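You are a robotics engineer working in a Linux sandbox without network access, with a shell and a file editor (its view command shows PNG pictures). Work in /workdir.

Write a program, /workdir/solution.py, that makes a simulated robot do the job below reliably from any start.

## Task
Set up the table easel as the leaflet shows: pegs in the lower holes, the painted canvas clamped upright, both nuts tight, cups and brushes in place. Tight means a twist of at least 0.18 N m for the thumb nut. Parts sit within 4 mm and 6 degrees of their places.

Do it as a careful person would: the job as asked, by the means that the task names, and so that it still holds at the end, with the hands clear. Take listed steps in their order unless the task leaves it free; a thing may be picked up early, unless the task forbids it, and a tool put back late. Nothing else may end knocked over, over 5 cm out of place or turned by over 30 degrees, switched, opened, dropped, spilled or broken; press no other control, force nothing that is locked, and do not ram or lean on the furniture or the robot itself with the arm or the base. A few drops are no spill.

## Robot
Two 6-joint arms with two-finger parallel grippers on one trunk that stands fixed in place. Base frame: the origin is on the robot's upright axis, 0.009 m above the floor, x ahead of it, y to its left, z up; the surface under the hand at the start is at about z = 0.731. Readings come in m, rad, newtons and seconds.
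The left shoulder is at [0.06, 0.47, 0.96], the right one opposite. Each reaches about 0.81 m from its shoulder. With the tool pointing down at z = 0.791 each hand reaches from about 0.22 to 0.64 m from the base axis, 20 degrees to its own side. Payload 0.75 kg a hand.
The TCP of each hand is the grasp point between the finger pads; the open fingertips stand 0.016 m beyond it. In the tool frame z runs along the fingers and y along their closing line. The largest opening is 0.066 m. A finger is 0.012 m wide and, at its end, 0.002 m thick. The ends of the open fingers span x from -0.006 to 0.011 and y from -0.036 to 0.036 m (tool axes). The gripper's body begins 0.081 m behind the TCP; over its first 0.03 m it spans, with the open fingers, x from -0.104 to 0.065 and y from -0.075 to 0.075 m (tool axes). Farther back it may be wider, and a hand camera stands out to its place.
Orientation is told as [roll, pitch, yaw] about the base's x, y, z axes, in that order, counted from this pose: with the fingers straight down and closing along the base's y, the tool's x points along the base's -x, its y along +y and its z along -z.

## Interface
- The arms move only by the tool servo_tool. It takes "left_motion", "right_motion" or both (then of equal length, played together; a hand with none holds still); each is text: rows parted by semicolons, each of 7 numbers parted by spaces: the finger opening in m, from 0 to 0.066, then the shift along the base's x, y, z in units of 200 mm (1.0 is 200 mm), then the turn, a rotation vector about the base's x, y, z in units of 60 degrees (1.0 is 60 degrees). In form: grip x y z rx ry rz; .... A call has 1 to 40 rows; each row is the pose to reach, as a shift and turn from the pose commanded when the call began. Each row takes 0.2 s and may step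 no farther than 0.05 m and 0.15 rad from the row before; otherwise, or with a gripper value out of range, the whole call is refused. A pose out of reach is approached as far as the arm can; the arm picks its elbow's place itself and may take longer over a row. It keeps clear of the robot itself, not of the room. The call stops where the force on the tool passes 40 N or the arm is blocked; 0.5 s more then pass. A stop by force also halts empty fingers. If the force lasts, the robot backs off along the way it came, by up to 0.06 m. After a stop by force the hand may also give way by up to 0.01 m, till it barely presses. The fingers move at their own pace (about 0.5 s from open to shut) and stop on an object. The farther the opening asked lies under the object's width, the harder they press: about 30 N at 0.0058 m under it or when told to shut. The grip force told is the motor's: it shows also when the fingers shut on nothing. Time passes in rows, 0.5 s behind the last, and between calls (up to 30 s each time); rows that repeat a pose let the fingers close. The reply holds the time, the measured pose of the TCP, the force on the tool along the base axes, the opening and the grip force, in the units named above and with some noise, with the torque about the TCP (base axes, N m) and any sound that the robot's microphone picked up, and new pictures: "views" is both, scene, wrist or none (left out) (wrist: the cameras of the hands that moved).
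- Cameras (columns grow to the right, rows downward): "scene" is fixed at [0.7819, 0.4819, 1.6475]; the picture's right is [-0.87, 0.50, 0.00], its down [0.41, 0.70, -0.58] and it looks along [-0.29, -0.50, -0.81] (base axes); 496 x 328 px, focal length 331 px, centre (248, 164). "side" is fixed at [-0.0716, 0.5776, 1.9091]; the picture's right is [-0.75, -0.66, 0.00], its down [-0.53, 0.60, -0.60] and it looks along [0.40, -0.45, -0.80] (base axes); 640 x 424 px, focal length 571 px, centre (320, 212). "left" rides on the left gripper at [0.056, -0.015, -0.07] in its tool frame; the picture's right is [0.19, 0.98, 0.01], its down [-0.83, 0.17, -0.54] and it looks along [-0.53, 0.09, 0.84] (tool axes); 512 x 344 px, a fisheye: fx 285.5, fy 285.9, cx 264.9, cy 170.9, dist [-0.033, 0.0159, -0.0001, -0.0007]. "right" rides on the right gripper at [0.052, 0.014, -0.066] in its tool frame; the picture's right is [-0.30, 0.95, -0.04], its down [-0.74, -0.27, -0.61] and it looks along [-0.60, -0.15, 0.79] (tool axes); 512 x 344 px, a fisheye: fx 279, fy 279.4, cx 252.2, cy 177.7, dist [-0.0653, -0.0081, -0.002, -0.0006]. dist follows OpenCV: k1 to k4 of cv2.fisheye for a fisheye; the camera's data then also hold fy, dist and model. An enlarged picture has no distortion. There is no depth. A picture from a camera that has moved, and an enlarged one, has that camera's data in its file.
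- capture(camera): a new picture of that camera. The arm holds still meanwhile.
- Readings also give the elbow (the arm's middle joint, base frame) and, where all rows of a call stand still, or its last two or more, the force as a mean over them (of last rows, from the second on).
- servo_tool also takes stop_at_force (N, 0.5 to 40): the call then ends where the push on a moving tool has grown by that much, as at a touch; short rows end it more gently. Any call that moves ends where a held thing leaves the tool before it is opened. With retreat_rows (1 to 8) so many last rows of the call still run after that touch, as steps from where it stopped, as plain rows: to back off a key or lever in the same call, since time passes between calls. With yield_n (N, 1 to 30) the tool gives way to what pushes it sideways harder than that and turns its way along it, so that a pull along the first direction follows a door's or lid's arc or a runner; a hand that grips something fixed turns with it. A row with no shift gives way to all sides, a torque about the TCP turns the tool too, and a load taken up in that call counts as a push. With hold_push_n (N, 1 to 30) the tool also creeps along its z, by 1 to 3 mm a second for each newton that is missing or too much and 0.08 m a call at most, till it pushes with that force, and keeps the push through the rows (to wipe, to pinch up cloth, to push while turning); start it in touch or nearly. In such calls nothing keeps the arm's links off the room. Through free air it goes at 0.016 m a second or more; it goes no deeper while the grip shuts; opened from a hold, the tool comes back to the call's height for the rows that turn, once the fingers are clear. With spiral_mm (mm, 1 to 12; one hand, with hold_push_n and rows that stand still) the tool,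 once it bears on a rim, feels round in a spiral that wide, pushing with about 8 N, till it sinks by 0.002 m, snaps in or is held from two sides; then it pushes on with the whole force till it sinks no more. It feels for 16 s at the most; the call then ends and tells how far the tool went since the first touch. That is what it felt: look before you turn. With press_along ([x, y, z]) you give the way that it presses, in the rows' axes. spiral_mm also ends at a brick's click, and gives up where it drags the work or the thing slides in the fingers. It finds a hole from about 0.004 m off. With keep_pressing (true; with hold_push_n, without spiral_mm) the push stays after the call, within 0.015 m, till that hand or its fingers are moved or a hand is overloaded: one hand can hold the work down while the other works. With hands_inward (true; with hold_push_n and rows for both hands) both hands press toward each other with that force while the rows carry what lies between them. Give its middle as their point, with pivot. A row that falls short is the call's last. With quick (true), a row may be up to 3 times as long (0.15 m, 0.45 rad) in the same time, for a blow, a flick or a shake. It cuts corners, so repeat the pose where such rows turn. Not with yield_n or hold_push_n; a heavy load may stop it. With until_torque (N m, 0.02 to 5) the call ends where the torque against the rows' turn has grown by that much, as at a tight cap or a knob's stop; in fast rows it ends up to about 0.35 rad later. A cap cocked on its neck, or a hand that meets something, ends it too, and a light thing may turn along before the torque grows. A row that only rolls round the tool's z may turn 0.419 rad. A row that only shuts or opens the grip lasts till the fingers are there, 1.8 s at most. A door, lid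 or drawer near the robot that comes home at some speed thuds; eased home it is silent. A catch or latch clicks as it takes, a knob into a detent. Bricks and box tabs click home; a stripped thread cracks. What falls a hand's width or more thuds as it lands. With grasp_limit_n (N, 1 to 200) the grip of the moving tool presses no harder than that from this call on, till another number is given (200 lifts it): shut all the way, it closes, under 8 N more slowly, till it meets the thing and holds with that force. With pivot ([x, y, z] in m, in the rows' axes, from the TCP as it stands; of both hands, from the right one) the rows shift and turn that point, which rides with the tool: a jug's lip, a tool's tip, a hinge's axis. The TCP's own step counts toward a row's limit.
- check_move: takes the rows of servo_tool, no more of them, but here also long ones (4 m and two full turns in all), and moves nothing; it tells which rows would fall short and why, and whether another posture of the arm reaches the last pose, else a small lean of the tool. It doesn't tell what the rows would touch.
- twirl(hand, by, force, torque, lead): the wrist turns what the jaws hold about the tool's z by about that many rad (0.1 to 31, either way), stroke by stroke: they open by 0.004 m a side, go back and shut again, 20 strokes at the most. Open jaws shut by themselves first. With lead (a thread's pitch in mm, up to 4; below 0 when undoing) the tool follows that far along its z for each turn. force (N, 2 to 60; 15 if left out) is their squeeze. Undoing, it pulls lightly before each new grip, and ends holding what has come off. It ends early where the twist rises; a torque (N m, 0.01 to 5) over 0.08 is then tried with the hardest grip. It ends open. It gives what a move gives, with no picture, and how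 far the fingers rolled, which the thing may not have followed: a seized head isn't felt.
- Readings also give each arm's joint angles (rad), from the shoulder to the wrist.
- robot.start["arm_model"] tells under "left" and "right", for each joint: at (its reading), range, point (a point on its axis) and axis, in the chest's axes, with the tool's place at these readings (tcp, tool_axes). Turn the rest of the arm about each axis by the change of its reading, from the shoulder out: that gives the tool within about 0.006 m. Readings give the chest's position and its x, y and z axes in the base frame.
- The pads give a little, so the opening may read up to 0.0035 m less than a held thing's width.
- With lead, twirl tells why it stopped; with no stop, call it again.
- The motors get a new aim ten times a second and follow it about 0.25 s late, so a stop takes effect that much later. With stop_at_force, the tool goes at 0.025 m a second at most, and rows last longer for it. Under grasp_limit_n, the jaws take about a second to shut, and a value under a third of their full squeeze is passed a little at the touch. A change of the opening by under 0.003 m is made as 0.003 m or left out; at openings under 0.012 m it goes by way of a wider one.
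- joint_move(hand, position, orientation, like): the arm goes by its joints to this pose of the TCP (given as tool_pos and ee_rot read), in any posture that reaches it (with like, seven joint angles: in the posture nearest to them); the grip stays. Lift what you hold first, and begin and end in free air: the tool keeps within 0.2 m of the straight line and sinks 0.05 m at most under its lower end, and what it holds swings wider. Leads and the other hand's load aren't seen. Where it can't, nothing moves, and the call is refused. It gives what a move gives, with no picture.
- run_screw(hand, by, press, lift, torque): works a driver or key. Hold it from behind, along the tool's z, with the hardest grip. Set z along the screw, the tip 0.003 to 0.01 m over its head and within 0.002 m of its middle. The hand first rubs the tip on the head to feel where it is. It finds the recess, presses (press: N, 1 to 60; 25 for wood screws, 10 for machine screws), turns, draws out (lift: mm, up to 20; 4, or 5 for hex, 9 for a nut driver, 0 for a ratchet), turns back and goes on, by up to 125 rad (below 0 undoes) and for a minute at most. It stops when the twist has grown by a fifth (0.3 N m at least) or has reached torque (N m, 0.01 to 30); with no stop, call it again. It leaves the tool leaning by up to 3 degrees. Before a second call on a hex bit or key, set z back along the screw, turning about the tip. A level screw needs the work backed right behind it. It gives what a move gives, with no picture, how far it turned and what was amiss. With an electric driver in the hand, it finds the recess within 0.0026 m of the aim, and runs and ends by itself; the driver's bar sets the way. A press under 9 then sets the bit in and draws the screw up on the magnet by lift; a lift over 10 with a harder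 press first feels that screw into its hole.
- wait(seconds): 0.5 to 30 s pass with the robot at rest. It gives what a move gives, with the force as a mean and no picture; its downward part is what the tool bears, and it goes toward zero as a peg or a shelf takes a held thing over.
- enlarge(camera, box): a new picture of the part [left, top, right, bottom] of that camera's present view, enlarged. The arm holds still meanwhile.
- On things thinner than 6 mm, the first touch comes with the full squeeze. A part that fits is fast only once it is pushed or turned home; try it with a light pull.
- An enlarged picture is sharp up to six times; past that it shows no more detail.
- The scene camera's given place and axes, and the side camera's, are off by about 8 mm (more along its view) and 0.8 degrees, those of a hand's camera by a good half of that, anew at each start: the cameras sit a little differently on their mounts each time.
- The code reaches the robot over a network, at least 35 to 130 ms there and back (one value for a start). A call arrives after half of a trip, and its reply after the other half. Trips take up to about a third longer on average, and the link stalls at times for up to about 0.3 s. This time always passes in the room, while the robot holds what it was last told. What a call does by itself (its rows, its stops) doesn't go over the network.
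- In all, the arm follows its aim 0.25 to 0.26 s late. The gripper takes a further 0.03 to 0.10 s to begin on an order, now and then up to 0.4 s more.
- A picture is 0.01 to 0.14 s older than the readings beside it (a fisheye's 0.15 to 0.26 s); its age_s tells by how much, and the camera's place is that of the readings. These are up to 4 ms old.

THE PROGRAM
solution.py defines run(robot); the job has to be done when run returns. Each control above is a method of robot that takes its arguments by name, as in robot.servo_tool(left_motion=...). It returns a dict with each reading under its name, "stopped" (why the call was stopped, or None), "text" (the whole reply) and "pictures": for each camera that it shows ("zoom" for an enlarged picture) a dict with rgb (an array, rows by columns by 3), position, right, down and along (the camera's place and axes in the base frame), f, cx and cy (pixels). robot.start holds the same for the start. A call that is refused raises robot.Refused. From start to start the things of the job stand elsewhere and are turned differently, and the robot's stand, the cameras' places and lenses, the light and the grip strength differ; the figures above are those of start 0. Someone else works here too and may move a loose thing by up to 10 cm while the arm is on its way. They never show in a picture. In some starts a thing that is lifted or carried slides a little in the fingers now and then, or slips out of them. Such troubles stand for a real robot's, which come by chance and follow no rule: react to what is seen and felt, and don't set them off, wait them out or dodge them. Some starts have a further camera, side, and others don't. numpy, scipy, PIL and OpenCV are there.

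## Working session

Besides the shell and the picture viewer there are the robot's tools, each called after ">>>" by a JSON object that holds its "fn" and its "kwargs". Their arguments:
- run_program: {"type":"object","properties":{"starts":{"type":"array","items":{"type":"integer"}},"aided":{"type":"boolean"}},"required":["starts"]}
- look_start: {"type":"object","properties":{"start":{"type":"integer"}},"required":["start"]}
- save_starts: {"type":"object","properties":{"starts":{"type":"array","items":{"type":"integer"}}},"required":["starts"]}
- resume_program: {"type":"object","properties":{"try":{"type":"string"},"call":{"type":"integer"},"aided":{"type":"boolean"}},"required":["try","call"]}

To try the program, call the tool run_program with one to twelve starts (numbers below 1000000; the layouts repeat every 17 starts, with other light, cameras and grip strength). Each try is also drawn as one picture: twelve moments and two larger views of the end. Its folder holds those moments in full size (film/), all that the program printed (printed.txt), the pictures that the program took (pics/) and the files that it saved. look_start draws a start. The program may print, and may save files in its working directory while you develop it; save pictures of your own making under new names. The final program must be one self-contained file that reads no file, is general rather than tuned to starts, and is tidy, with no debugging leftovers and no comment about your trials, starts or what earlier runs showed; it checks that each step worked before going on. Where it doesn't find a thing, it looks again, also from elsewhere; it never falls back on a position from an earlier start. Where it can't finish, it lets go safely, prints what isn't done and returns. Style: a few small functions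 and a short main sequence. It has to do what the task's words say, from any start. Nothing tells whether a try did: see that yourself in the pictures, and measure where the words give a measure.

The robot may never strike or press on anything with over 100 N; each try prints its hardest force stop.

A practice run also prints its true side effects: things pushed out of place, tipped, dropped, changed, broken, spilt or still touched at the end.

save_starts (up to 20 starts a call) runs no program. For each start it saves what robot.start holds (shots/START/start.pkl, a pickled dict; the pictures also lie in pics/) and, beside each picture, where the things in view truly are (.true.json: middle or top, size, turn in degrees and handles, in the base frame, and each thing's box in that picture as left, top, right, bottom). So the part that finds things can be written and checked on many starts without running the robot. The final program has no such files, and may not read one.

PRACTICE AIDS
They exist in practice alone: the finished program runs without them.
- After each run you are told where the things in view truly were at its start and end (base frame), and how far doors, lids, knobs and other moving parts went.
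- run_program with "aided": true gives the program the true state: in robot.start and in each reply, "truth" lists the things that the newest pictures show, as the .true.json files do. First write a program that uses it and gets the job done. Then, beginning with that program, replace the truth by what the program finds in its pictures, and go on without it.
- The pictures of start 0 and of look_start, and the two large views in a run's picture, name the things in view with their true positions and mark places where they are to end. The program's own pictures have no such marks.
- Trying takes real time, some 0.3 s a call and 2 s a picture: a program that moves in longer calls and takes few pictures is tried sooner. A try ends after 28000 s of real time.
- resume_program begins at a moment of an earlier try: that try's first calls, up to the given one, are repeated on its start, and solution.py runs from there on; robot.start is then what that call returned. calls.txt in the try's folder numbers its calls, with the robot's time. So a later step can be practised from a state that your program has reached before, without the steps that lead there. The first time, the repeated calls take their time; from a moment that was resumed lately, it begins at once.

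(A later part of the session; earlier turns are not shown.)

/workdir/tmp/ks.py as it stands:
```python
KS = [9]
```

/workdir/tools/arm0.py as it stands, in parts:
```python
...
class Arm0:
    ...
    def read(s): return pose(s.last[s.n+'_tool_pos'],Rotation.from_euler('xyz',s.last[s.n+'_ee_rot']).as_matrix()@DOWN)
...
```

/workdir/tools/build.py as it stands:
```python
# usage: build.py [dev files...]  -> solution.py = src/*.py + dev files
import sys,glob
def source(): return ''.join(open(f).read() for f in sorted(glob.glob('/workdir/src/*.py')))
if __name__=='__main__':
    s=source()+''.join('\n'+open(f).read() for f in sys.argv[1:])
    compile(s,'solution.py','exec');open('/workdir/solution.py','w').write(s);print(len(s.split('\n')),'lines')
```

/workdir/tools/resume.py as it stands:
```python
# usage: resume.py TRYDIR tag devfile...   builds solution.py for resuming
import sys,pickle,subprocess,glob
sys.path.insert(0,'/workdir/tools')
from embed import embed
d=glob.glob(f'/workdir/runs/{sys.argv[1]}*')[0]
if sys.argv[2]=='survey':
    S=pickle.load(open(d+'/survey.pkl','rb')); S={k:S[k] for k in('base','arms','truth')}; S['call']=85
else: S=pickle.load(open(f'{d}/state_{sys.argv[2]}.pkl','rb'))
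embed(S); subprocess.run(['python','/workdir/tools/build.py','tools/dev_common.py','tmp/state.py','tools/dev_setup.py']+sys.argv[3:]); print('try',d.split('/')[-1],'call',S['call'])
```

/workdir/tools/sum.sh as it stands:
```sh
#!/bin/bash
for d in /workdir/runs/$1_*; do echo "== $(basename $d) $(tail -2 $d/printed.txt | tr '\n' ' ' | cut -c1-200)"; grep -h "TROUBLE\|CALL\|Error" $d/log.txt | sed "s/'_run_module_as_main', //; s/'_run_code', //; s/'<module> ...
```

```bash
cd /workdir; tools/sum.sh 081 130 6; for d in runs/081_*; do echo == $d; grep -h "press\|helper" $d/log.txt | cut -c1-100 | tr -d '\n' | tr -s ' ' | sed 's/ press/\n press/g' | grep .; grep -h "PEG secure\|PEG.*OUT" $d/log.txt | sed 's/\[.*//; s/PEG secure_peg//' | tr -d '\n' | tr -s ' '; echo; done
```

```text
== 081_start151 fitted 16 [1674 t2944 cpu290] MB 466 
  TROUBLE [157 t349 cpu97] (the upright is not where it should be,) [put_in, set_down, line_up, update]
  TROUBLE [1418 t2523 cpu266] (the cup does not sit right,) [put_in, confirm]
== 081_start154 fitted 16 [1751 t3062 cpu341] MB 507 
  TROUBLE [204 t412 cpu111] (the upright sticks,) [put_in, set_down, run]
  TROUBLE [451 t777 cpu133] (the peg sticks,) [put_in, set_down, run]
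  TROUBLE [578 t970 cpu153] (the ledge is not where it should be,) [put_in, fetch, take, update]
  TROUBLE [590 t989 cpu157] (the ledge has gone,) [put_in, fetch, locate]
== 081_start156 fitted 16 [1705 t2980 cpu352] MB 446 
CALL 1014 servo_tool [stopped in row 5 (right hand): the held thing left the tool; the commanded pose is now the measured one]
  TROUBLE [1015 t1724 cpu190] (the nut has slipped from the fingers,) [put_in, fetch, take, check_hold]
CALL 1516 servo_tool [heard: thud, stopped in row 7 (right hand): the held thing left the tool; the commanded pose is now the meas
  TROUBLE [1516 t2642 cpu299] (the right arm did not get through,) [put_in, set_down, line_up, go]
== 081_start159 fitted 16 [1522 t2728 cpu252] MB 477 
  TROUBLE [243 t468 cpu102] (the cross rail is not where it should be,) [put_in, fetch, take, update]
  TROUBLE [255 t484 cpu106] (the cross rail has gone,) [put_in, fetch, locate]
== 081_start160 fitted 16 [1550 t2746 cpu238] MB 473 
  TROUBLE [178 t353 cpu87] (the upright sticks,) [put_in, set_down, run]
== 081_start161 fitted 16 [1540 t2710 cpu289] MB 497 
  TROUBLE [259 t492 cpu111] (the cross rail is not where it should be,) [put_in, fetch, take, update]
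  TROUBLE [272 t511 cpu115] (the cross rail has gone,) [put_in, fetch, locate]
CALL 1319 servo_tool [stopped in row 16 (right hand): the held thing left the tool; the commanded pose is now the measured one]
  TROUBLE [1319 t2345 cpu231] (the right arm did not get through,) [put_in, set_down, line_up, go]
== 081_start164 fitted 16 [1651 t2932 cpu319] MB 484 
  TROUBLE [245 t484 cpu120] (the upright sticks,) [put_in, set_down, run]
== 081_start165 fitted 16 [1600 t2999 cpu360] MB 519 
  TROUBLE [457 t860 cpu166] (the peg has gone,) [put_in, fetch, locate]
== runs/081_start151
 press True 1 [ 0.2 -0. -1.2] [0.9 0.1 2.9] helper [ 0.1 -0. -1.4] [0.5 1.1 2.6] helper [-0.9 -0. -2.1] [-1.1 -0.6 5.4]
 press True 1 [ 1.2 0.1 -0.8] [0. 0.8 4.5] helper [ 0.8 -0. -1. ] [-0.3 0.1 4.6] helper [ 1.1 -0.1 -0.9] [-0.5 -0.1 4.6]
 -60 177611111111 60 999621111111 -60 138711111111 60 999511111111 -60 286110000000 60 997211111111 
== runs/081_start154
 press True 2 [-0.1 -0.3 -2.4] [ 2. -0.2 3.6] helper [ 0. -0.4 -2.4] [-0.4 0.3 3.9] helper [ 0.3 -0.1 -2.5] [0.6 0.1 3.9]
 press True 2 [-0.8 0.9 -2.7] [ 1.5 -0.6 5.4] helper [-1.1 0.5 -2.7] [ 0.9 -1.7 4.9] helper [-1.2 0.7 -2.7] [ 1. -1.2 4. ]
 -60 888711221212 60 999993222222 -60 989921111222 60 988998222222 -60 999941111221 60 112992112111 
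== runs/081_start156
 press True 1 [-1. -0.5 -1.8] [ 0.1 -0.1 2.7] helper [-1.3 -0.6 -2.2] [-0.7 -0.9 4.3] helper [-2.5 -1. -2.3] [-0.5 -1.5 8.3]
 press True 2 [-1.2 0.6 -2.1] [0.7 0.6 4.8] helper [-1.2 0.6 -2.3] [ 0.7 -0.4 5.8] helper [-2.2 -0.2 -2.7] [ 0.9 -1. 6.1]
 60 288820000000 -60 017200000000 60 889600000001 -60 037200000000 60 898000000000 -60 888200000000 
== runs/081_start159
 press True 2 [-1.7 -0.1 -2.3] [-0.1 -0.5 3.3] helper [-1.6 -0.3 -2.7] [-0.8 0.8 4.3] helper [-1. -0.7 -3.4] [ 1.6 -0.9 6.4]
 press True 1 [-0.7 0.5 -1.2] [-0.3 0.4 4.4] helper [-0.7 0.5 -1.5] [0. 0.5 3.5] helper [-0.4 1. -1.7] [0.8 0.6 5.8]
 -60 984333332222 60 199831111111 -60 798322112222 60 058843111101 -60 068311112222 60 999621211221 
== runs/081_start160
 press True 2 [-2.2 -0.2 -1.5] [0.2 0.6 3. ] helper [-2.6 0.1 -1.9] [ 0.8 -0.6 3.2] helper [-4. 1.4 -2.5] [1. 0.5 3.7]
 press True 2 [ 0.1 0.9 -1.6] [ 0.1 -0.3 6.2] helper [-0.3 1.2 -1.6] [-0.2 -0.7 5.3] helper [-1.9 0.7 -2.2] [-2.3 0.3 7.6]
 -60 778400000000 60 888800000000 -60 178600000000 60 018800000000 -60 888000000000 60 888000000000 
== runs/081_start161
 press True 2 [-1.3 0.9 -3.2] [ 0.7 -1. 5.9] helper [-1.5 0.9 -3.5] [ 0.4 -0.3 4.4] helper [-1.8 0.8 -2.9] [ 0.1 -0.3 6.4]
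 press True 2 [ 0.2 0.2 -2.2] [0.3 0.9 4.2] helper [-0.1 -0. -2.4] [-0.3 -0.8 3. ] helper [ 0. -0.5 -3.1] [ 1.1 -1.9 6.2]
 60 984222222222 -60 862222222222 60 003962222222 -60 898822222221 60 863222222222 -60 863222222222 
== runs/081_start164
 press True 2 [-0.4 0.1 -2.1] [0.1 0.3 4.1] helper [-0.4 0.1 -2.2] [-0.3 0.4 3.9] helper [-0.2 -0.8 -2.9] [-0.1 0.1 4.8]
 press True 2 [-0.2 -0.3 -1.7] [-0.6 1.7 5.3] helper [-0.1 -0.4 -1.8] [-0.2 0.4 4.2] helper [-0.3 -1.1 -2. ] [0.7 0. 4.8]
 60 088999000000 -60 677100000000 60 889920000000 -60 787300000000 60 899994000000 -60 078400000000 
== runs/081_start165
 press True 2 [ 1.7 -0.3 -1.8] [0.9 0.5 4. ] helper [ 1.8 -0.2 -2. ] [-0.2 -0.3 4.1] helper [ 2.1 0.2 -1.9] [ 0.4 -0.4 4.7]
 press True 2 [ 0.2 0.2 -1.5] [-0.6 -0.6 4.5] helper [ 0.3 0.3 -1.5] [0.2 0. 4.9] helper [ 0.3 0.8 -2.3] [-0.8 0. 5.9]
 -60 385321111111 60 299311111111 -60 422222222222 60 298211111111 -60 587321111111 60 398521111111 
```

```bash
cd /workdir && python tools/build.py && wc -l solution.py && grep -n -i -E "pickle|truth|open\(|log\(|imwrite|\.save|debug|trace" solution.py | head -20; tail -60 solution.py; python -c "import ast;ast.parse(open('solution.py').read())"; free -g; nproc
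```

```text
2435 lines
2434 solution.py
722:    return -np.diff(np.log(tones + 12))
2210:    return shifts[norm(np.gradient(np.log(tones + 12), axis=0)).sum(1).argmax()]

def put_in(bench, part, seat):
    try:
        if part.holder is bench.base and seat.bears(part):
            arm = bench.arm_for(part)
        else:
            arm, at = fetch(bench, part, seat)
            set_down(bench, arm, part, seat, at)
        confirm(bench, arm, part, seat)
        if part.name == "nut":
            tighten(bench, part, seat)
        part.fitted = True
    except bench.mishaps:
        part.failures += 1
        raise


def install(bench, seat, tries=14):
    """Get a part into its seat and see that it is there."""
    for _ in range(tries - 1):
        try:
            return put_in(bench, loose_part(bench, seat), seat)
        except bench.mishaps:
            recover(bench)
    return put_in(bench, loose_part(bench, seat), seat)


def go_over(bench):
    """See that the pegs, and the parts that only rest on them, are still in their places."""
    secure = [secure_peg(bench, peg) for peg in bench.pegs()]
    centre_canvas(bench, bench.fitted("canvas"))
    for part in map(bench.fitted, ("ledge", "clamp")):
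        confirm(bench, bench.arm_for(part), part, part.seat)
    if not all(secure):
        raise Trouble("a peg sticks out")


def withdraw(bench):
    """Lay down what the hands still hold, and take them out of the way."""
    for arm in bench.arms:
        with contextlib.suppress(*bench.mishaps):
            for part in bench.loads(arm):
                lay_down(bench, arm, part)
            bench.park(arm)


def run(robot):
    bench = Bench(robot)
    steps = leaflet_steps(bench.base)
    try:
        bench.survey()
        take_stock(bench, [seat.name for seat in steps])
        while steps:
            install(bench, steps[0])
            steps.pop(0)
        go_over(bench)
    except bench.mishaps as trouble:
        print(f"Stopped: {trouble}.", *(f"Not done: {seat.name}." for seat in steps))
    finally:
        withdraw(bench)
               total        used        free      shared  buff/cache   available
Mem:               3           0           2           0           1           3
Swap:              0           0           0
2
```

>>> {"fn": "run_program", "kwargs": {"starts": [166,167,169,170,172]}}

```text
start 166: the program ran to its end; ended at 3004 s after 1720 calls; force stops 0; side effects: none; picture: runs/082_start166/film.png
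truly, at the start (base frame, m): easel base middle [0.417, 0.055, 0.781], turned -87.0 degrees; easel upright middle [0.59, 0.172, 0.867], turned 95.0 degrees; rest peg middle [0.301, -0.315, 0.761], turned 178.0 degrees; easel upright middle [0.594, 0.032, 0.867], turned 92.0 degrees; rest peg middle [0.307, -0.031, 0.767], turned -35.0 degrees; cross rail middle [0.324, 0.426, 0.757], turned -109.0 degrees; picture ledge middle [0.39, 0.337, 0.76], turned -110.0 degrees; top clamp middle [0.49, 0.376, 0.76], turned -96.0 degrees; head rail middle [0.604, 0.392, 0.756], turned -89.0 degrees; painted canvas middle [0.611, -0.203, 0.8], turned 92.0 degrees; dipper cup middle [0.463, -0.169, 0.769], turned 134.0 degrees; dipper cup middle [0.455, -0.246, 0.769], turned -80.0 degrees; blue stencil brush middle [0.493, -0.252, 0.81], turned 154.0 degrees; green stencil brush middle [0.511, -0.206, 0.805], turned -156.0 degrees; yellow stencil brush middle [0.509, -0.141, 0.8], turned -44.0 degrees; thumb nut middle [0.552, -0.182, 0.757], turned -35.0 degrees
truly, at the end (base frame, m): easel base middle [0.419, 0.055, 0.781], turned -87.0 degrees; easel upright middle [0.433, 0.115, 0.891], turned 93.0 degrees; rest peg middle [0.419, -0.005, 0.833], turned 91.0 degrees; easel upright middle [0.438, -0.004, 0.891], turned 92.0 degrees; rest peg middle [0.413, 0.115, 0.833], turned -91.0 degrees; cross rail middle [0.422, 0.055, 0.816], turned -87.0 degrees; picture ledge middle [0.418, 0.055, 0.85], turned -87.0 degrees; top clamp middle [0.441, 0.056, 0.955], turned -87.0 degrees; head rail middle [0.454, 0.057, 0.989], turned -88.0 degrees; painted canvas middle [0.422, 0.055, 0.904], turned -87.0 degrees; dipper cup middle [0.379, 0.175, 0.777], turned 69.0 degrees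; dipper cup middle [0.448, 0.178, 0.777], turned -122.0 degrees; blue stencil brush middle [0.471, -0.069, 0.818], turned 176.0 degrees; green stencil brush middle [0.425, -0.071, 0.813], turned -25.0 degrees; yellow stencil brush middle [0.379, -0.073, 0.808], turned 63.0 degrees; thumb nut middle [0.459, -0.003, 1.003], turned -157.0 degrees

start 167: the program ran to its end; ended at 2410 s after 1415 calls; force stops 0; side effects: none; picture: runs/082_start167/film.png
truly, at the start (base frame, m): easel base middle [0.423, -0.11, 0.786], turned 97.0 degrees; easel upright middle [0.552, 0.02, 0.873], turned 90.0 degrees; rest peg middle [0.271, -0.335, 0.772], turned -55.0 degrees; easel upright middle [0.552, -0.12, 0.873], turned 90.0 degrees; rest peg middle [0.283, -0.422, 0.772], turned 64.0 degrees; cross rail middle [0.327, 0.224, 0.762], turned 86.0 degrees; picture ledge middle [0.402, 0.194, 0.766], turned 91.0 degrees; top clamp middle [0.475, 0.216, 0.765], turned 98.0 degrees; head rail middle [0.581, 0.284, 0.761], turned -148.0 degrees; painted canvas middle [0.562, -0.355, 0.805], turned 90.0 degrees; dipper cup middle [0.296, -0.238, 0.774], turned 70.0 degrees; dipper cup middle [0.35, -0.536, 0.768], turned 12.0 degrees; blue stencil brush middle [0.442, -0.434, 0.816], turned -14.0 degrees; green stencil brush middle [0.484, -0.35, 0.811], turned 41.0 degrees; yellow stencil brush middle [0.462, -0.29, 0.806], turned 90.0 degrees; thumb nut middle [0.284, -0.154, 0.763], turned 24.0 degrees
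truly, at the end (base frame, m): easel base middle [0.421, -0.111, 0.786], turned 96.0 degrees; easel upright middle [0.398, -0.053, 0.896], turned 96.0 degrees; rest peg middle [0.43, -0.17, 0.838], turned -111.0 degrees; easel upright middle [0.411, -0.172, 0.896], turned 97.0 degrees; rest peg middle [0.418, -0.051, 0.838], turned -109.0 degrees; cross rail middle [0.418, -0.111, 0.821], turned 96.0 degrees; picture ledge middle [0.422, -0.111, 0.855], turned 96.0 degrees; top clamp middle [0.399, -0.113, 0.96], turned 96.0 degrees; head rail middle [0.385, -0.115, 0.994], turned 96.0 degrees; painted canvas middle [0.418, -0.111, 0.909], turned 96.0 degrees; dipper cup middle [0.469, -0.228, 0.782], turned -75.0 degrees; dipper cup middle [0.4, -0.236, 0.782], turned -88.0 degrees; blue stencil brush middle [0.362, 0.009, 0.824], turned 82.0 degrees; green stencil brush middle [0.407, 0.014, 0.819], turned 76.0 degrees; yellow stencil brush middle [0.453, 0.02, 0.814], turned 67.0 degrees; thumb nut middle [0.391, -0.174, 1.008], turned 113.0 degrees

start 169: the program ran to its end; ended at 2847 s after 1667 calls; force stops 0; side effects: none; picture: runs/082_start169/film.png
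truly, at the start (base frame, m): easel base middle [0.415, -0.043, 0.785], turned -84.0 degrees; easel upright middle [0.587, 0.071, 0.871], turned 70.0 degrees; easel upright middle [0.576, -0.097, 0.871], turned 83.0 degrees; rest peg middle [0.259, -0.335, 0.771], turned -52.0 degrees; cross rail middle [0.366, 0.22, 0.761], turned 65.0 degrees; picture ledge middle [0.45, 0.255, 0.764], turned 79.0 degrees; top clamp middle [0.549, 0.227, 0.764], turned 86.0 degrees; head rail middle [0.633, 0.242, 0.76], turned -117.0 degrees; painted canvas middle [0.557, -0.331, 0.804], turned 83.0 degrees; dipper cup middle [0.37, -0.247, 0.773], turned -118.0 degrees; dipper cup middle [0.501, -0.359, 0.773], turned -139.0 degrees; blue stencil brush middle [0.459, -0.356, 0.814], turned -180.0 degrees; green stencil brush middle [0.47, -0.3, 0.809], turned 129.0 degrees; yellow stencil brush middle [0.459, -0.23, 0.804], turned 109.0 degrees; thumb nut middle [0.296, -0.055, 0.761], turned -112.0 degrees; thumb nut middle [0.318, -0.252, 0.761], turned -75.0 degrees
truly, at the end (base frame, m): easel base middle [0.416, -0.043, 0.785], turned -84.0 degrees; easel upright middle [0.426, 0.018, 0.895], turned 96.0 degrees; easel upright middle [0.438, -0.101, 0.895], turned 96.0 degrees; cross rail middle [0.419, -0.043, 0.82], turned -84.0 degrees; picture ledge middle [0.414, -0.043, 0.854], turned -84.0 degrees; top clamp middle [0.438, -0.041, 0.959], turned -84.0 degrees; head rail middle [0.45, -0.041, 0.993], turned 95.0 degrees; painted canvas middle [0.419, -0.045, 0.908], turned -84.0 degrees; dipper cup middle [0.369, 0.074, 0.781], turned -66.0 degrees; dipper cup middle [0.439, 0.082, 0.781], turned -3.0 degrees; blue stencil brush middle [0.474, -0.164, 0.822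], turned -30.0 degrees; green stencil brush middle [0.428, -0.169, 0.817], turned -95.0 degrees; yellow stencil brush middle [0.382, -0.173, 0.812], turned -97.0 degrees; thumb nut middle [0.447, 0.02, 1.007], turned -148.0 degrees; thumb nut middle [0.459, -0.099, 1.007], turned -82.0 degrees

start 170: the program ran to its end; ended at 3085 s after 1782 calls; force stops 0; side effects: none; picture: runs/082_start170/film.png
truly, at the start (base frame, m): easel base middle [0.469, -0.031, 0.768], turned -83.0 degrees; easel upright middle [0.635, 0.056, 0.854], turned 87.0 degrees; rest peg middle [0.364, -0.325, 0.754], turned -155.0 degrees; easel upright middle [0.603, -0.083, 0.854], turned 98.0 degrees; rest peg middle [0.355, 0.012, 0.754], turned 116.0 degrees; cross rail middle [0.375, 0.284, 0.744], turned 65.0 degrees; picture ledge middle [0.467, 0.24, 0.747], turned 76.0 degrees; top clamp middle [0.567, 0.263, 0.747], turned -106.0 degrees; head rail middle [0.663, 0.224, 0.743], turned -98.0 degrees; painted canvas middle [0.623, -0.319, 0.787], turned 87.0 degrees; dipper cup middle [0.415, -0.284, 0.756], turned 107.0 degrees; dipper cup middle [0.499, -0.517, 0.75], turned -92.0 degrees; blue stencil brush middle [0.53, -0.293, 0.797], turned -135.0 degrees; green stencil brush middle [0.514, -0.401, 0.792], turned -108.0 degrees; yellow stencil brush middle [0.503, -0.238, 0.787], turned -61.0 degrees; thumb nut middle [0.336, -0.142, 0.744], turned -28.0 degrees
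truly, at the end (base frame, m): easel base middle [0.473, -0.029, 0.768], turned -81.0 degrees; easel upright middle [0.48, 0.033, 0.877], turned 98.0 degrees; rest peg middle [0.433, -0.061, 0.766], turned 167.0 degrees; easel upright middle [0.498, -0.085, 0.877], turned 98.0 degrees; rest peg middle [0.46, 0.031, 0.82], turned -81.0 degrees; cross rail middle [0.476, -0.029, 0.803], turned 99.0 degrees; picture ledge middle [0.47, -0.029, 0.831], turned -82.0 degrees; top clamp middle [0.493, -0.025, 0.936], turned -83.0 degrees; head rail middle [0.507, -0.023, 0.976], turned -82.0 degrees; painted canvas middle [0.475, -0.029, 0.885], turned -82.0 degrees; dipper cup middle [0.42, 0.087, 0.764], turned 151.0 degrees; dipper cup middle [0.489, 0.097, 0.764], turned -80.0 degrees; blue stencil brush middle [0.537, -0.146, 0.805], turned -115.0 degrees; green stencil brush middle [0.492, -0.153, 0.8], turned -81.0 degrees; yellow stencil brush middle [0.447, -0.16, 0.795], turned 58.0 degrees; thumb nut middle [0.5, 0.036, 0.989], turned -105.0 degrees

start 172: the program ran to its end; ended at 3106 s after 1734 calls; force stops 0; side effects: none; picture: runs/082_start172/film.png
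truly, at the start (base frame, m): easel base middle [0.408, 0.069, 0.767], turned -87.0 degrees; easel upright middle [0.566, 0.175, 0.854], turned 94.0 degrees; rest peg middle [0.553, -0.152, 0.753], turned -166.0 degrees; easel upright middle [0.576, 0.035, 0.854], turned -89.0 degrees; rest peg middle [0.312, -0.053, 0.753], turned 40.0 degrees; cross rail middle [0.257, 0.412, 0.743], turned -89.0 degrees; picture ledge middle [0.383, 0.35, 0.747], turned 87.0 degrees; top clamp middle [0.476, 0.368, 0.746], turned 81.0 degrees; head rail middle [0.576, 0.388, 0.742], turned 62.0 degrees; painted canvas middle [0.601, -0.199, 0.786], turned 94.0 degrees; dipper cup middle [0.318, -0.275, 0.755], turned 47.0 degrees; dipper cup middle [0.355, -0.318, 0.755], turned 149.0 degrees; blue stencil brush middle [0.491, -0.295, 0.797], turned -172.0 degrees; green stencil brush middle [0.493, -0.167, 0.792], turned 110.0 degrees; yellow stencil brush middle [0.501, -0.205, 0.787], turned 105.0 degrees; thumb nut middle [0.587, -0.3, 0.744], turned -1.0 degrees
truly, at the end (base frame, m): easel base middle [0.406, 0.072, 0.767], turned -86.0 degrees; easel upright middle [0.418, 0.133, 0.877], turned 94.0 degrees; rest peg middle [0.407, 0.013, 0.819], turned 93.0 degrees; easel upright middle [0.426, 0.014, 0.877], turned -86.0 degrees; rest peg middle [0.399, 0.132, 0.819], turned -90.0 degrees; cross rail middle [0.409, 0.072, 0.802], turned -86.0 degrees; picture ledge middle [0.405, 0.072, 0.836], turned -86.0 degrees; top clamp middle [0.428, 0.074, 0.941], turned -86.0 degrees; head rail middle [0.442, 0.075, 0.975], turned -86.0 degrees; painted canvas middle [0.409, 0.073, 0.89], turned -86.0 degrees; dipper cup middle [0.363, 0.191, 0.763], turned 39.0 degrees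; dipper cup middle [0.433, 0.196, 0.763], turned -167.0 degrees; blue stencil brush middle [0.461, -0.05, 0.805], turned -41.0 degrees; green stencil brush middle [0.415, -0.054, 0.8], turned -135.0 degrees; yellow stencil brush middle [0.369, -0.057, 0.795], turned 98.0 degrees; thumb nut middle [0.447, 0.015, 0.989], turned 13.0 degrees
```

```bash
cd /workdir && for s in 166 167 169 170 172; do echo "== $s"; cat runs/082_start$s/printed.txt; done; ls runs/082_start170; ls runs/082_start170/pics | wc -l; ls runs/082_start170/film; tail -5 runs/082_start170/calls.txt | cut -c1-200
```

```text
== 166
== 167
== 169
== 170
== 172
calls.txt
film
film.png
pics
printed.txt
solution.py
580
00_0s.png
01_82s.png
02_164s.png
03_278s.png
04_436s.png
05_671s.png
06_1041s.png
07_1290s.png
08_1590s.png
09_1958s.png
10_2543s.png
11_3085s.png
1778 3075.6 s enlarge
1779 3079.2 s servo_tool
1780 3080.3 s wait
1781 3080.5 s enlarge
1782 3084.5 s servo_tool
```

View /workdir/runs/082_start170/film.png

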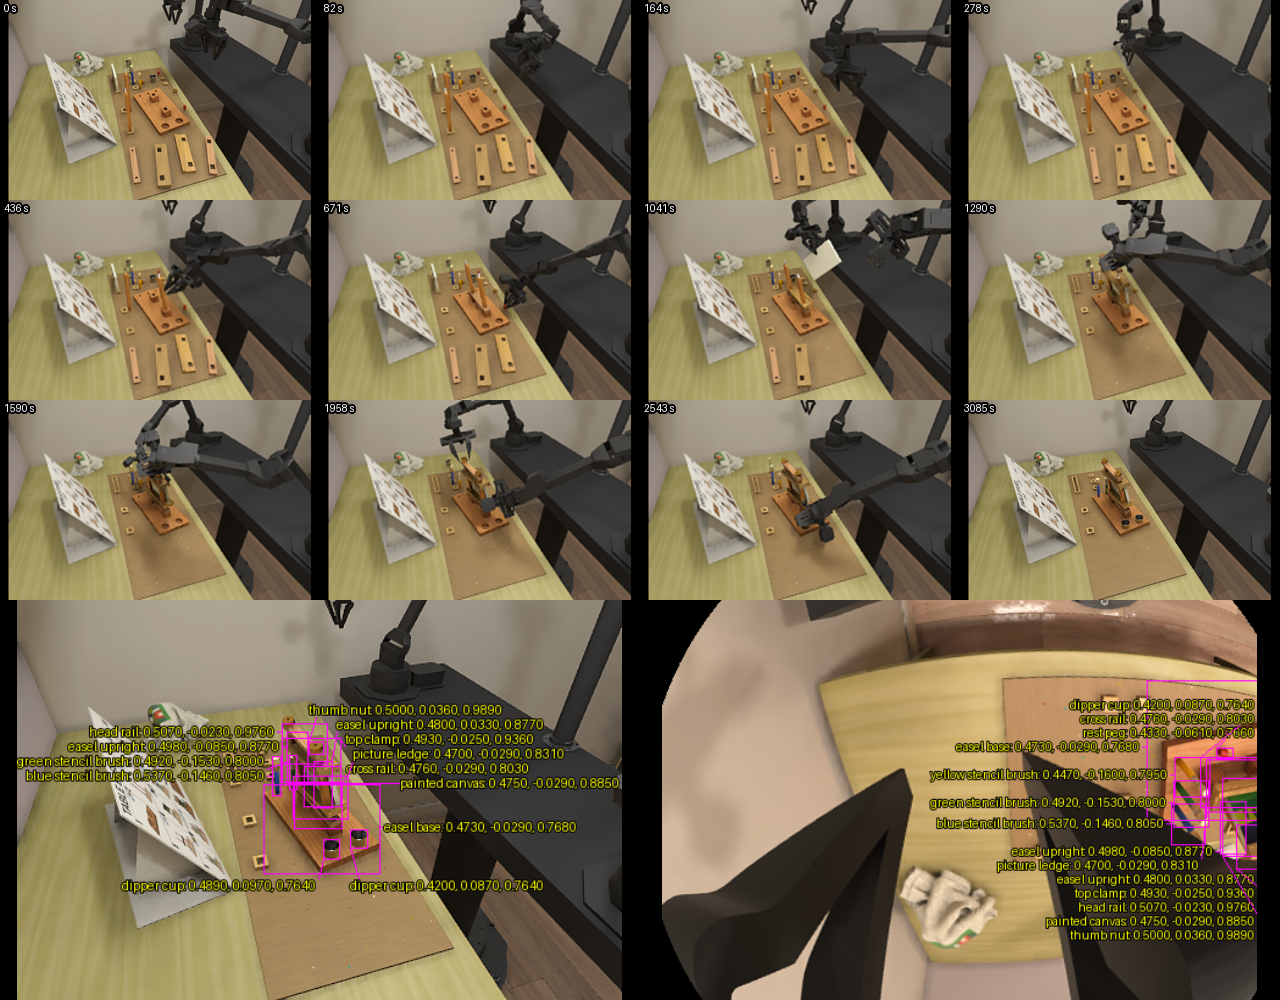

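```bash
cd /workdir && ls src && wc -l src/* && grep -n "^def \|^class " src/h* src/i* src/j* | head -100; ls runs/082_start170/pics | grep png | tr '\n' ' '
```

```text
a_geometry.py
b_parts.py
c_arm.py
d_vision.py
e_plan.py
ee_grips.py
f_bench.py
g_search.py
h_skills.py
hh_touch.py
i_nuts.py
j_main.py
   258 src/a_geometry.py
   108 src/b_parts.py
   250 src/c_arm.py
   242 src/d_vision.py
   167 src/e_plan.py
   231 src/ee_grips.py
   310 src/f_bench.py
   190 src/g_search.py
   353 src/h_skills.py
   129 src/hh_touch.py
   125 src/i_nuts.py
    71 src/j_main.py
  2434 total
src/h_skills.py:17:def round_point(centre, radius):
src/h_skills.py:21:def update(bench, part, views, spread, passable=1, **options):
src/h_skills.py:30:def search_hold(bench, part):
src/h_skills.py:42:def update_hold(bench, part, views):
src/h_skills.py:57:def holds(arm, width):
src/h_skills.py:61:def take(bench, arm, part, grip, at):
src/h_skills.py:85:def lift(arm, goal, force):
src/h_skills.py:92:def let_go(arm, opening=None):
src/h_skills.py:98:def empty_handed(arm):
src/h_skills.py:102:def check_hold(arm, part):
src/h_skills.py:107:def line_up(bench, arm, part, seat, at):
src/h_skills.py:130:class Descent:
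src/h_skills.py:189:def search_pattern(step, count, start=0):
src/h_skills.py:195:def set_down(bench, arm, part, seat, at):
src/h_skills.py:205:def misplacement(bench, arm, part, seat):
src/h_skills.py:220:def confirm(bench, arm, part, seat):
src/h_skills.py:233:def lay_down(bench, arm, part, away_from=Z):
src/h_skills.py:253:def move_aside(bench, thing, place):
src/h_skills.py:268:def pushes(bench, part, count=5000):
src/h_skills.py:289:def sweep(bench, part):
src/h_skills.py:307:def make_room(bench, part):
src/h_skills.py:320:def recover(bench):
src/h_skills.py:329:def fetch(bench, part, seat):
src/hh_touch.py:5:def touches(arm, spot, way, obstacles, slant_cost=0.3):
src/hh_touch.py:16:def touch(bench, arm, before, on):
src/hh_touch.py:26:def draw_back(arm, before):
src/hh_touch.py:33:def nudge(bench, spots, way, obstacles):
src/hh_touch.py:43:def press(arm, way):
src/hh_touch.py:55:def ledge_steadied(bench, arm, busy):
src/hh_touch.py:75:def sticks_out(view, peg, by=4 * MM):
src/hh_touch.py:82:def secure_peg(bench, peg):
src/hh_touch.py:93:def edge_shift(bench, view, part):
src/hh_touch.py:104:def canvas_offset(bench, canvas):
src/hh_touch.py:118:def centre_canvas(bench, canvas):
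src/i_nuts.py:10:def best_stroke(bench, nut, home):
src/i_nuts.py:27:class Winder:
src/i_nuts.py:110:def tighten(bench, nut, seat):
src/j_main.py:5:def loose_part(bench, seat):
src/j_main.py:13:def put_in(bench, part, seat):
src/j_main.py:29:def install(bench, seat, tries=14):
src/j_main.py:39:def go_over(bench):
src/j_main.py:49:def withdraw(bench):
src/j_main.py:58:def run(robot):
000_left.png 000_right.png 000_scene.png 000_side.png 007_left.png 010_left.png 014_left.png 019_right.png 022_right.png 026_right.png 031_zoom.png 035_zoom.png 040_zoom.png 044_zoom.png 049_zoom.png 056_zoom.png 060_zoom.png 064_zoom.png 069_zoom.png 073_zoom.png 077_zoom.png 080_zoom.png 085_zoom.png 089_zoom.png 092_zoom.png 096_zoom.png 099_zoom.png 1005_zoom.png 1007_zoom.png 1021_zoom.png 1023_zoom.png 103_zoom.png 106_zoom.png 1088_zoom.png 1091_zoom.png 1095_zoom.png 1099_zoom.png 1104_zoom.png 1107_zoom.png 1110_zoom.png 1114_zoom.png 111_zoom.png 1130_zoom.png 1135_zoom.png 1138_zoom.png 1140_right.png 1142_zoom.png 114_zoom.png 1156_zoom.png 1159_zoom.png 1172_zoom.png 118_zoom.png 1190_zoom.png 1192_zoom.png 1206_zoom.png 1208_zoom.png 121_zoom.png 1222_zoom.png 1224_zoom.png 1239_zoom.png 1241_zoom.png 1255_zoom.png 1257_zoom.png 126_zoom.png 1271_zoom.png 1273_zoom.png 1288_zoom.png 1290_zoom.png 129_zoom.png 1304_zoom.png 1306_zoom.png 133_zoom.png 1372_zoom.png 1375_zoom.png 1379_zoom.png 137_zoom.png 1383_zoom.png 1387_zoom.png 1390_zoom.png 1394_zoom.png 1398_zoom.png 1407_zoom.png 1414_zoom.png 1417_zoom.png 1419_right.png 141_zoom.png 1421_zoom.png 1440_zoom.png 1444_zoom.png 1447_zoom.png 1450_zoom.png 1453_zoom.png 146_zoom.png 1473_zoom.png 1476_zoom.png 1481_zoom.png 1492_zoom.png 149_zoom.png 1501_zoom.png 1504_zoom.png 1506_left.png 1508_zoom.png 1533_zoom.png 1536_zoom.png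 1540_zoom.png 1544_zoom.png 1549_zoom.png 154_zoom.png 1562_zoom.png 1569_zoom.png 1572_zoom.png 1574_right.png 1576_zoom.png 157_zoom.png 1592_zoom.png 1595_zoom.png 1599_zoom.png 1603_zoom.png 1607_zoom.png 1618_zoom.png 1624_zoom.png 1627_zoom.png 1629_right.png 1631_zoom.png 163_zoom.png 1681_zoom.png 1684_zoom.png 1687_zoom.png 1690_zoom.png 1693_zoom.png 1709_zoom.png 1715_zoom.png 1719_zoom.png 1721_right.png 1723_zoom.png 1741_zoom.png 1744_zoom.png 1748_zoom.png 1752_zoom.png 1756_zoom.png 1759_zoom.png 1764_zoom.png 1768_zoom.png 177_zoom.png 1784_zoom.png 1789_zoom.png 1792_zoom.png 1797_zoom.png 1801_zoom.png 1804_zoom.png 1808_zoom.png 1811_zoom.png 1814_zoom.png 1817_zoom.png 1820_zoom.png 1823_zoom.png 1827_zoom.png 1830_zoom.png 1833_zoom.png 1836_zoom.png 1839_zoom.png 183_zoom.png 1842_zoom.png 1845_zoom.png 1848_zoom.png 1851_zoom.png 188_zoom.png 190_left.png 192_zoom.png 222_zoom.png 228_zoom.png 232_zoom.png 234_left.png 236_zoom.png 263_zoom.png 266_zoom.png 270_zoom.png 275_zoom.png 278_zoom.png 292_zoom.png 297_zoom.png 301_zoom.png 303_right.png 305_zoom.png 322_zoom.png 325_zoom.png 331_zoom.png 334_zoom.png 337_zoom.png 348_zoom.png 354_zoom.png 357_zoom.png 359_left.png 361_zoom.png 401_zoom.png 405_zoom.png 408_zoom.png 411_zoom.png 415_zoom.png 425_zoom.png 431_zoom.png 434_zoom.png 436_left.png 438_zoom.png 454_zoom.png 457_zoom.png 462_zoom.png 467_zoom.png 471_zoom.png 480_zoom.png 487_zoom.png 491_zoom.png 493_right.png 495_zoom.png 519_zoom.png 523_zoom.png 528_zoom.png 532_zoom.png 535_zoom.png 547_zoom.png 550_zoom.png 552_left.png 555_zoom.png 567_zoom.png 573_zoom.png 576_zoom.png 578_right.png 580_zoom.png 606_zoom.png 611_zoom.png 614_zoom.png 617_zoom.png 620_zoom.png 632_zoom.png 635_zoom.png 637_right.png 640_zoom.png 655_zoom.png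 661_zoom.png 665_zoom.png 667_left.png 669_zoom.png 682_zoom.png 685_zoom.png 688_zoom.png 691_zoom.png 694_zoom.png 697_zoom.png 700_zoom.png 705_zoom.png 716_zoom.png 722_zoom.png 725_zoom.png 727_left.png 729_zoom.png 748_zoom.png 751_zoom.png 754_zoom.png 757_zoom.png 761_zoom.png 776_zoom.png 783_zoom.png 787_zoom.png 789_left.png 791_zoom.png 805_zoom.png 808_zoom.png 813_zoom.png 816_zoom.png 820_zoom.png 829_zoom.png 836_zoom.png 839_zoom.png 841_right.png 843_zoom.png 863_zoom.png 867_zoom.png 885_zoom.png 906_zoom.png 908_zoom.png 923_zoom.png 925_zoom.png 939_zoom.png 941_zoom.png 955_zoom.png 957_zoom.png 972_zoom.png 974_zoom.png 988_zoom.png 990_zoom.png 
```

```bash
cd /workdir && cat tools/go.sh tools/full.sh tools/stack.py; cat src/i*
```

```text
#!/bin/bash
# go.sh TRY tag "steps"
echo "KS = [$3]" > /workdir/tmp/ks.py
python /workdir/tools/resume.py $1 $2 tools/dev_trace.py tmp/ks.py $4
#!/bin/bash
cd /workdir; python tools/build.py tools/dev_common.py tools/dev_setup.py tools/dev_trace.py $@
# stack.py out.png width files... : vertical stack
import sys,cv2,numpy as np
W=int(sys.argv[1]); rows=[[]]; 
for f in sys.argv[2:]:
    im=cv2.imread(f); k=float(__import__('os').environ.get('K',1)); im=cv2.resize(im,None,fx=k,fy=k,interpolation=cv2.INTER_AREA)
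    cv2.putText(im,f.split('/')[-1][:-4],(3,14),0,.5,(0,255,255),1)
    if sum(i.shape[1] for i in rows[-1])+im.shape[1]>W and rows[-1]: rows.append([])
    rows[-1].append(im[:,:W])
out=[]
for r in rows:
    h=max(i.shape[0] for i in r); x=np.hstack([np.pad(i,((0,h-i.shape[0]),(0,0),(0,0))) for i in r]); out.append(np.pad(x,((0,0),(0,W-x.shape[1]),(0,0))))
cv2.imwrite('/workdir/tmp/m.png',np.vstack(out))


# ---------------------------------------------------------------- turning the nuts

SEATED, TIGHT, AMPLE = 0.12, 0.21, 0.34         # twists in N m
NUT_WIDTH, ROUND_NUT = 0.026, 0.038             # the fingers' opening in a stroke and between strokes
OVER_NUT = 0.03                                 # the height that they come from


def best_stroke(bench, nut, home):
    """The arm, and the tool's poses in the nut's frame, for a long clockwise stroke at a small slant."""
    obstacles, options = bench.round_about(nut), []
    for arm in bench.arms:
        for grip in usable_grips(arm, "nut"):
            tools = hinge(2, -np.arange(48) * 15 * DEG) @ shifted(grip.tool, grip.tool[:3, 2] * (5, 5, 0) * MM)
            turning, rising = (np.tile(strain(arm, home @ np.stack([tools, then], 1)[:24], obstacles, grip.opening), 2)
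                               for then in (np.roll(tools, -1, 0), pose(Z * OVER_NUT) @ tools))
            for first, count in np.ndindex(24, 12):
                worst = turning[first:first + count].max(initial=0.6 * rising[first + count // 2])
                options.append((10 * grip.cost + worst + 12 / (count + 0.1), arm, tools[first:first + count + 1]))
    _, arm, tools = min(options, key=lambda option: option[0])
    if len(tools) < 4:
        raise Trouble("no hand can turn the nut")
    return arm, tools


class Winder:
    """A hand that turns a nut stroke by stroke, swinging round the nut's axis."""

    def __init__(self, bench, nut, home):
        self.arm, tools = best_stroke(bench, nut, home)
        self.helper = bench.other(self.arm)
        self.tool, self.span, self.home = tools[0], 15 * (len(tools) - 1), home
        self.angle = self.entry = self.span // 30 * 15
        swept = arm_beads(self.arm, self.arm.solve(home @ tools), hand_beads(self.arm, ROUND_NUT)).reshape(-1, 4)
        self.room = swept[swept[:, 3] > 0.012] + (0, 0, 0, 0.015)

    def come(self, bench, nut):
        self.arm.opening = ROUND_NUT
        bench.go(self.arm, self.arm.solve(self.tool_at(self.entry, OVER_NUT)))
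        update(bench, nut, [bench.zoom(self.arm, nut.corners(0.012))], LOOSE, tries=20, slides=[pose(-Z * THREAD)])
        self.home = self.home @ pose(np.clip(carry(inverse(self.home), nut.pose[:3, 3]), -4 * MM, 4 * MM) * (1, 1, 0))
        self.arm.slide(self.tool_at(self.entry, 4 * MM))
        self.arm.settle(self.tool_at(self.entry), -self.home[:3, 2], PAD, 0.8 * MM, tries=4)

    def tool_at(self, angle, height=0):
        return self.home @ hinge(2, -angle * DEG, Z * height) @ self.tool

    def swing(self, angle, pace, **options):
        """Tells whether the hand got to the angle."""
        angles = np.linspace(self.angle, angle, int(abs(angle - self.angle) / pace) + 2)[1:]
        before, ended = self.arm.joints, self.arm.follow(self.arm.solve(self.tool_at(angles)), 0.033, 40, **options)
        self.angle = angle - twist_to(self.tool_at(angle), self.arm.pose)[3:] @ self.home[:3, 2] / DEG
        if not ended:       # a stop resets the aims of both arms
            self.helper.hop(self.helper.aim)
        elif self.arm.opening:
            self.arm.learn(before)
        return ended

    def check_grip(self):
        if not holds(self.arm, NUT_WIDTH):
            raise Trouble("the fingers lost the nut")

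    @contextlib.contextmanager
    def gripping(self, angle):
        self.swing(angle, 7)
        self.arm.grip(0, grasp_limit_n=200)
        try:
            self.check_grip()
            yield
            self.check_grip()
        finally:
            self.arm.grip(ROUND_NUT)

    def resists(self, length, pace):
        """Turn the nut by length in steps of pace (degrees). Tells whether it resisted."""
        with self.gripping((self.span - length) / 2):
            return not self.swing((self.span + length) / 2, pace, until_torque=SEATED)

    def torque_at(self, angle):
        self.swing(angle, 2)
        return self.arm.reading("ft_torque") @ self.home[:3, 2]

    def twist(self):
        """Turn on till the twist is ample, the fingers have slipped or the easel turns along. Gives the greatest twist."""
        first, *angles = self.span / 2 + np.arange(-18, 19, 4)
        self.swing(first, 7)
        idle, greatest = np.median([self.torque_at(angle) for angle in angles]), 0
        with self.gripping(first):
            for angle in angles:
                greatest = max(greatest, self.torque_at(angle) - idle)
                if greatest > AMPLE or norm(carry(self.arm.pose, PAD) - carry(self.tool_at(angle), PAD)) > 6 * MM:
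                    break
        return greatest

    def wind(self, bench):
        """Run the nut down and tighten it, unless a peg works out. Tells whether it has borne enough twist twice running."""
        for stroke in range(3600 // self.span):
            if self.resists(self.span, 6) and self.resists(36, 2):
                return any(self.twist() > TIGHT and self.twist() > TIGHT for _ in range(5))
            if stroke % 3 == 2 and any(sticks_out(bench.zoom(self.helper, peg.corners(0)), peg) for peg in bench.pegs()):
                break
        return False

    def leave(self):
        self.swing(self.entry, 7)
        self.arm.slide(self.tool_at(self.entry, OVER_NUT))


def tighten(bench, nut, seat):
    winder = Winder(bench, nut, seat.pose @ pose(-Z * THREAD))
    with ledge_steadied(bench, winder.helper, winder.room):
        winder.come(bench, nut)
        try:
            tight = winder.wind(bench)
        finally:
            winder.leave()
    bench.park(winder.helper)
    bench.find_base(winder.arm)
    nut.pose = winder.home if tight else nut.pose
    height = misplacement(bench, winder.arm, nut, seat)[2] + THREAD
    for peg in bench.pegs():
        secure_peg(bench, peg)
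    if abs(height) > 2.5 * MM or not tight:
        raise Trouble("the nut is not tight")
```

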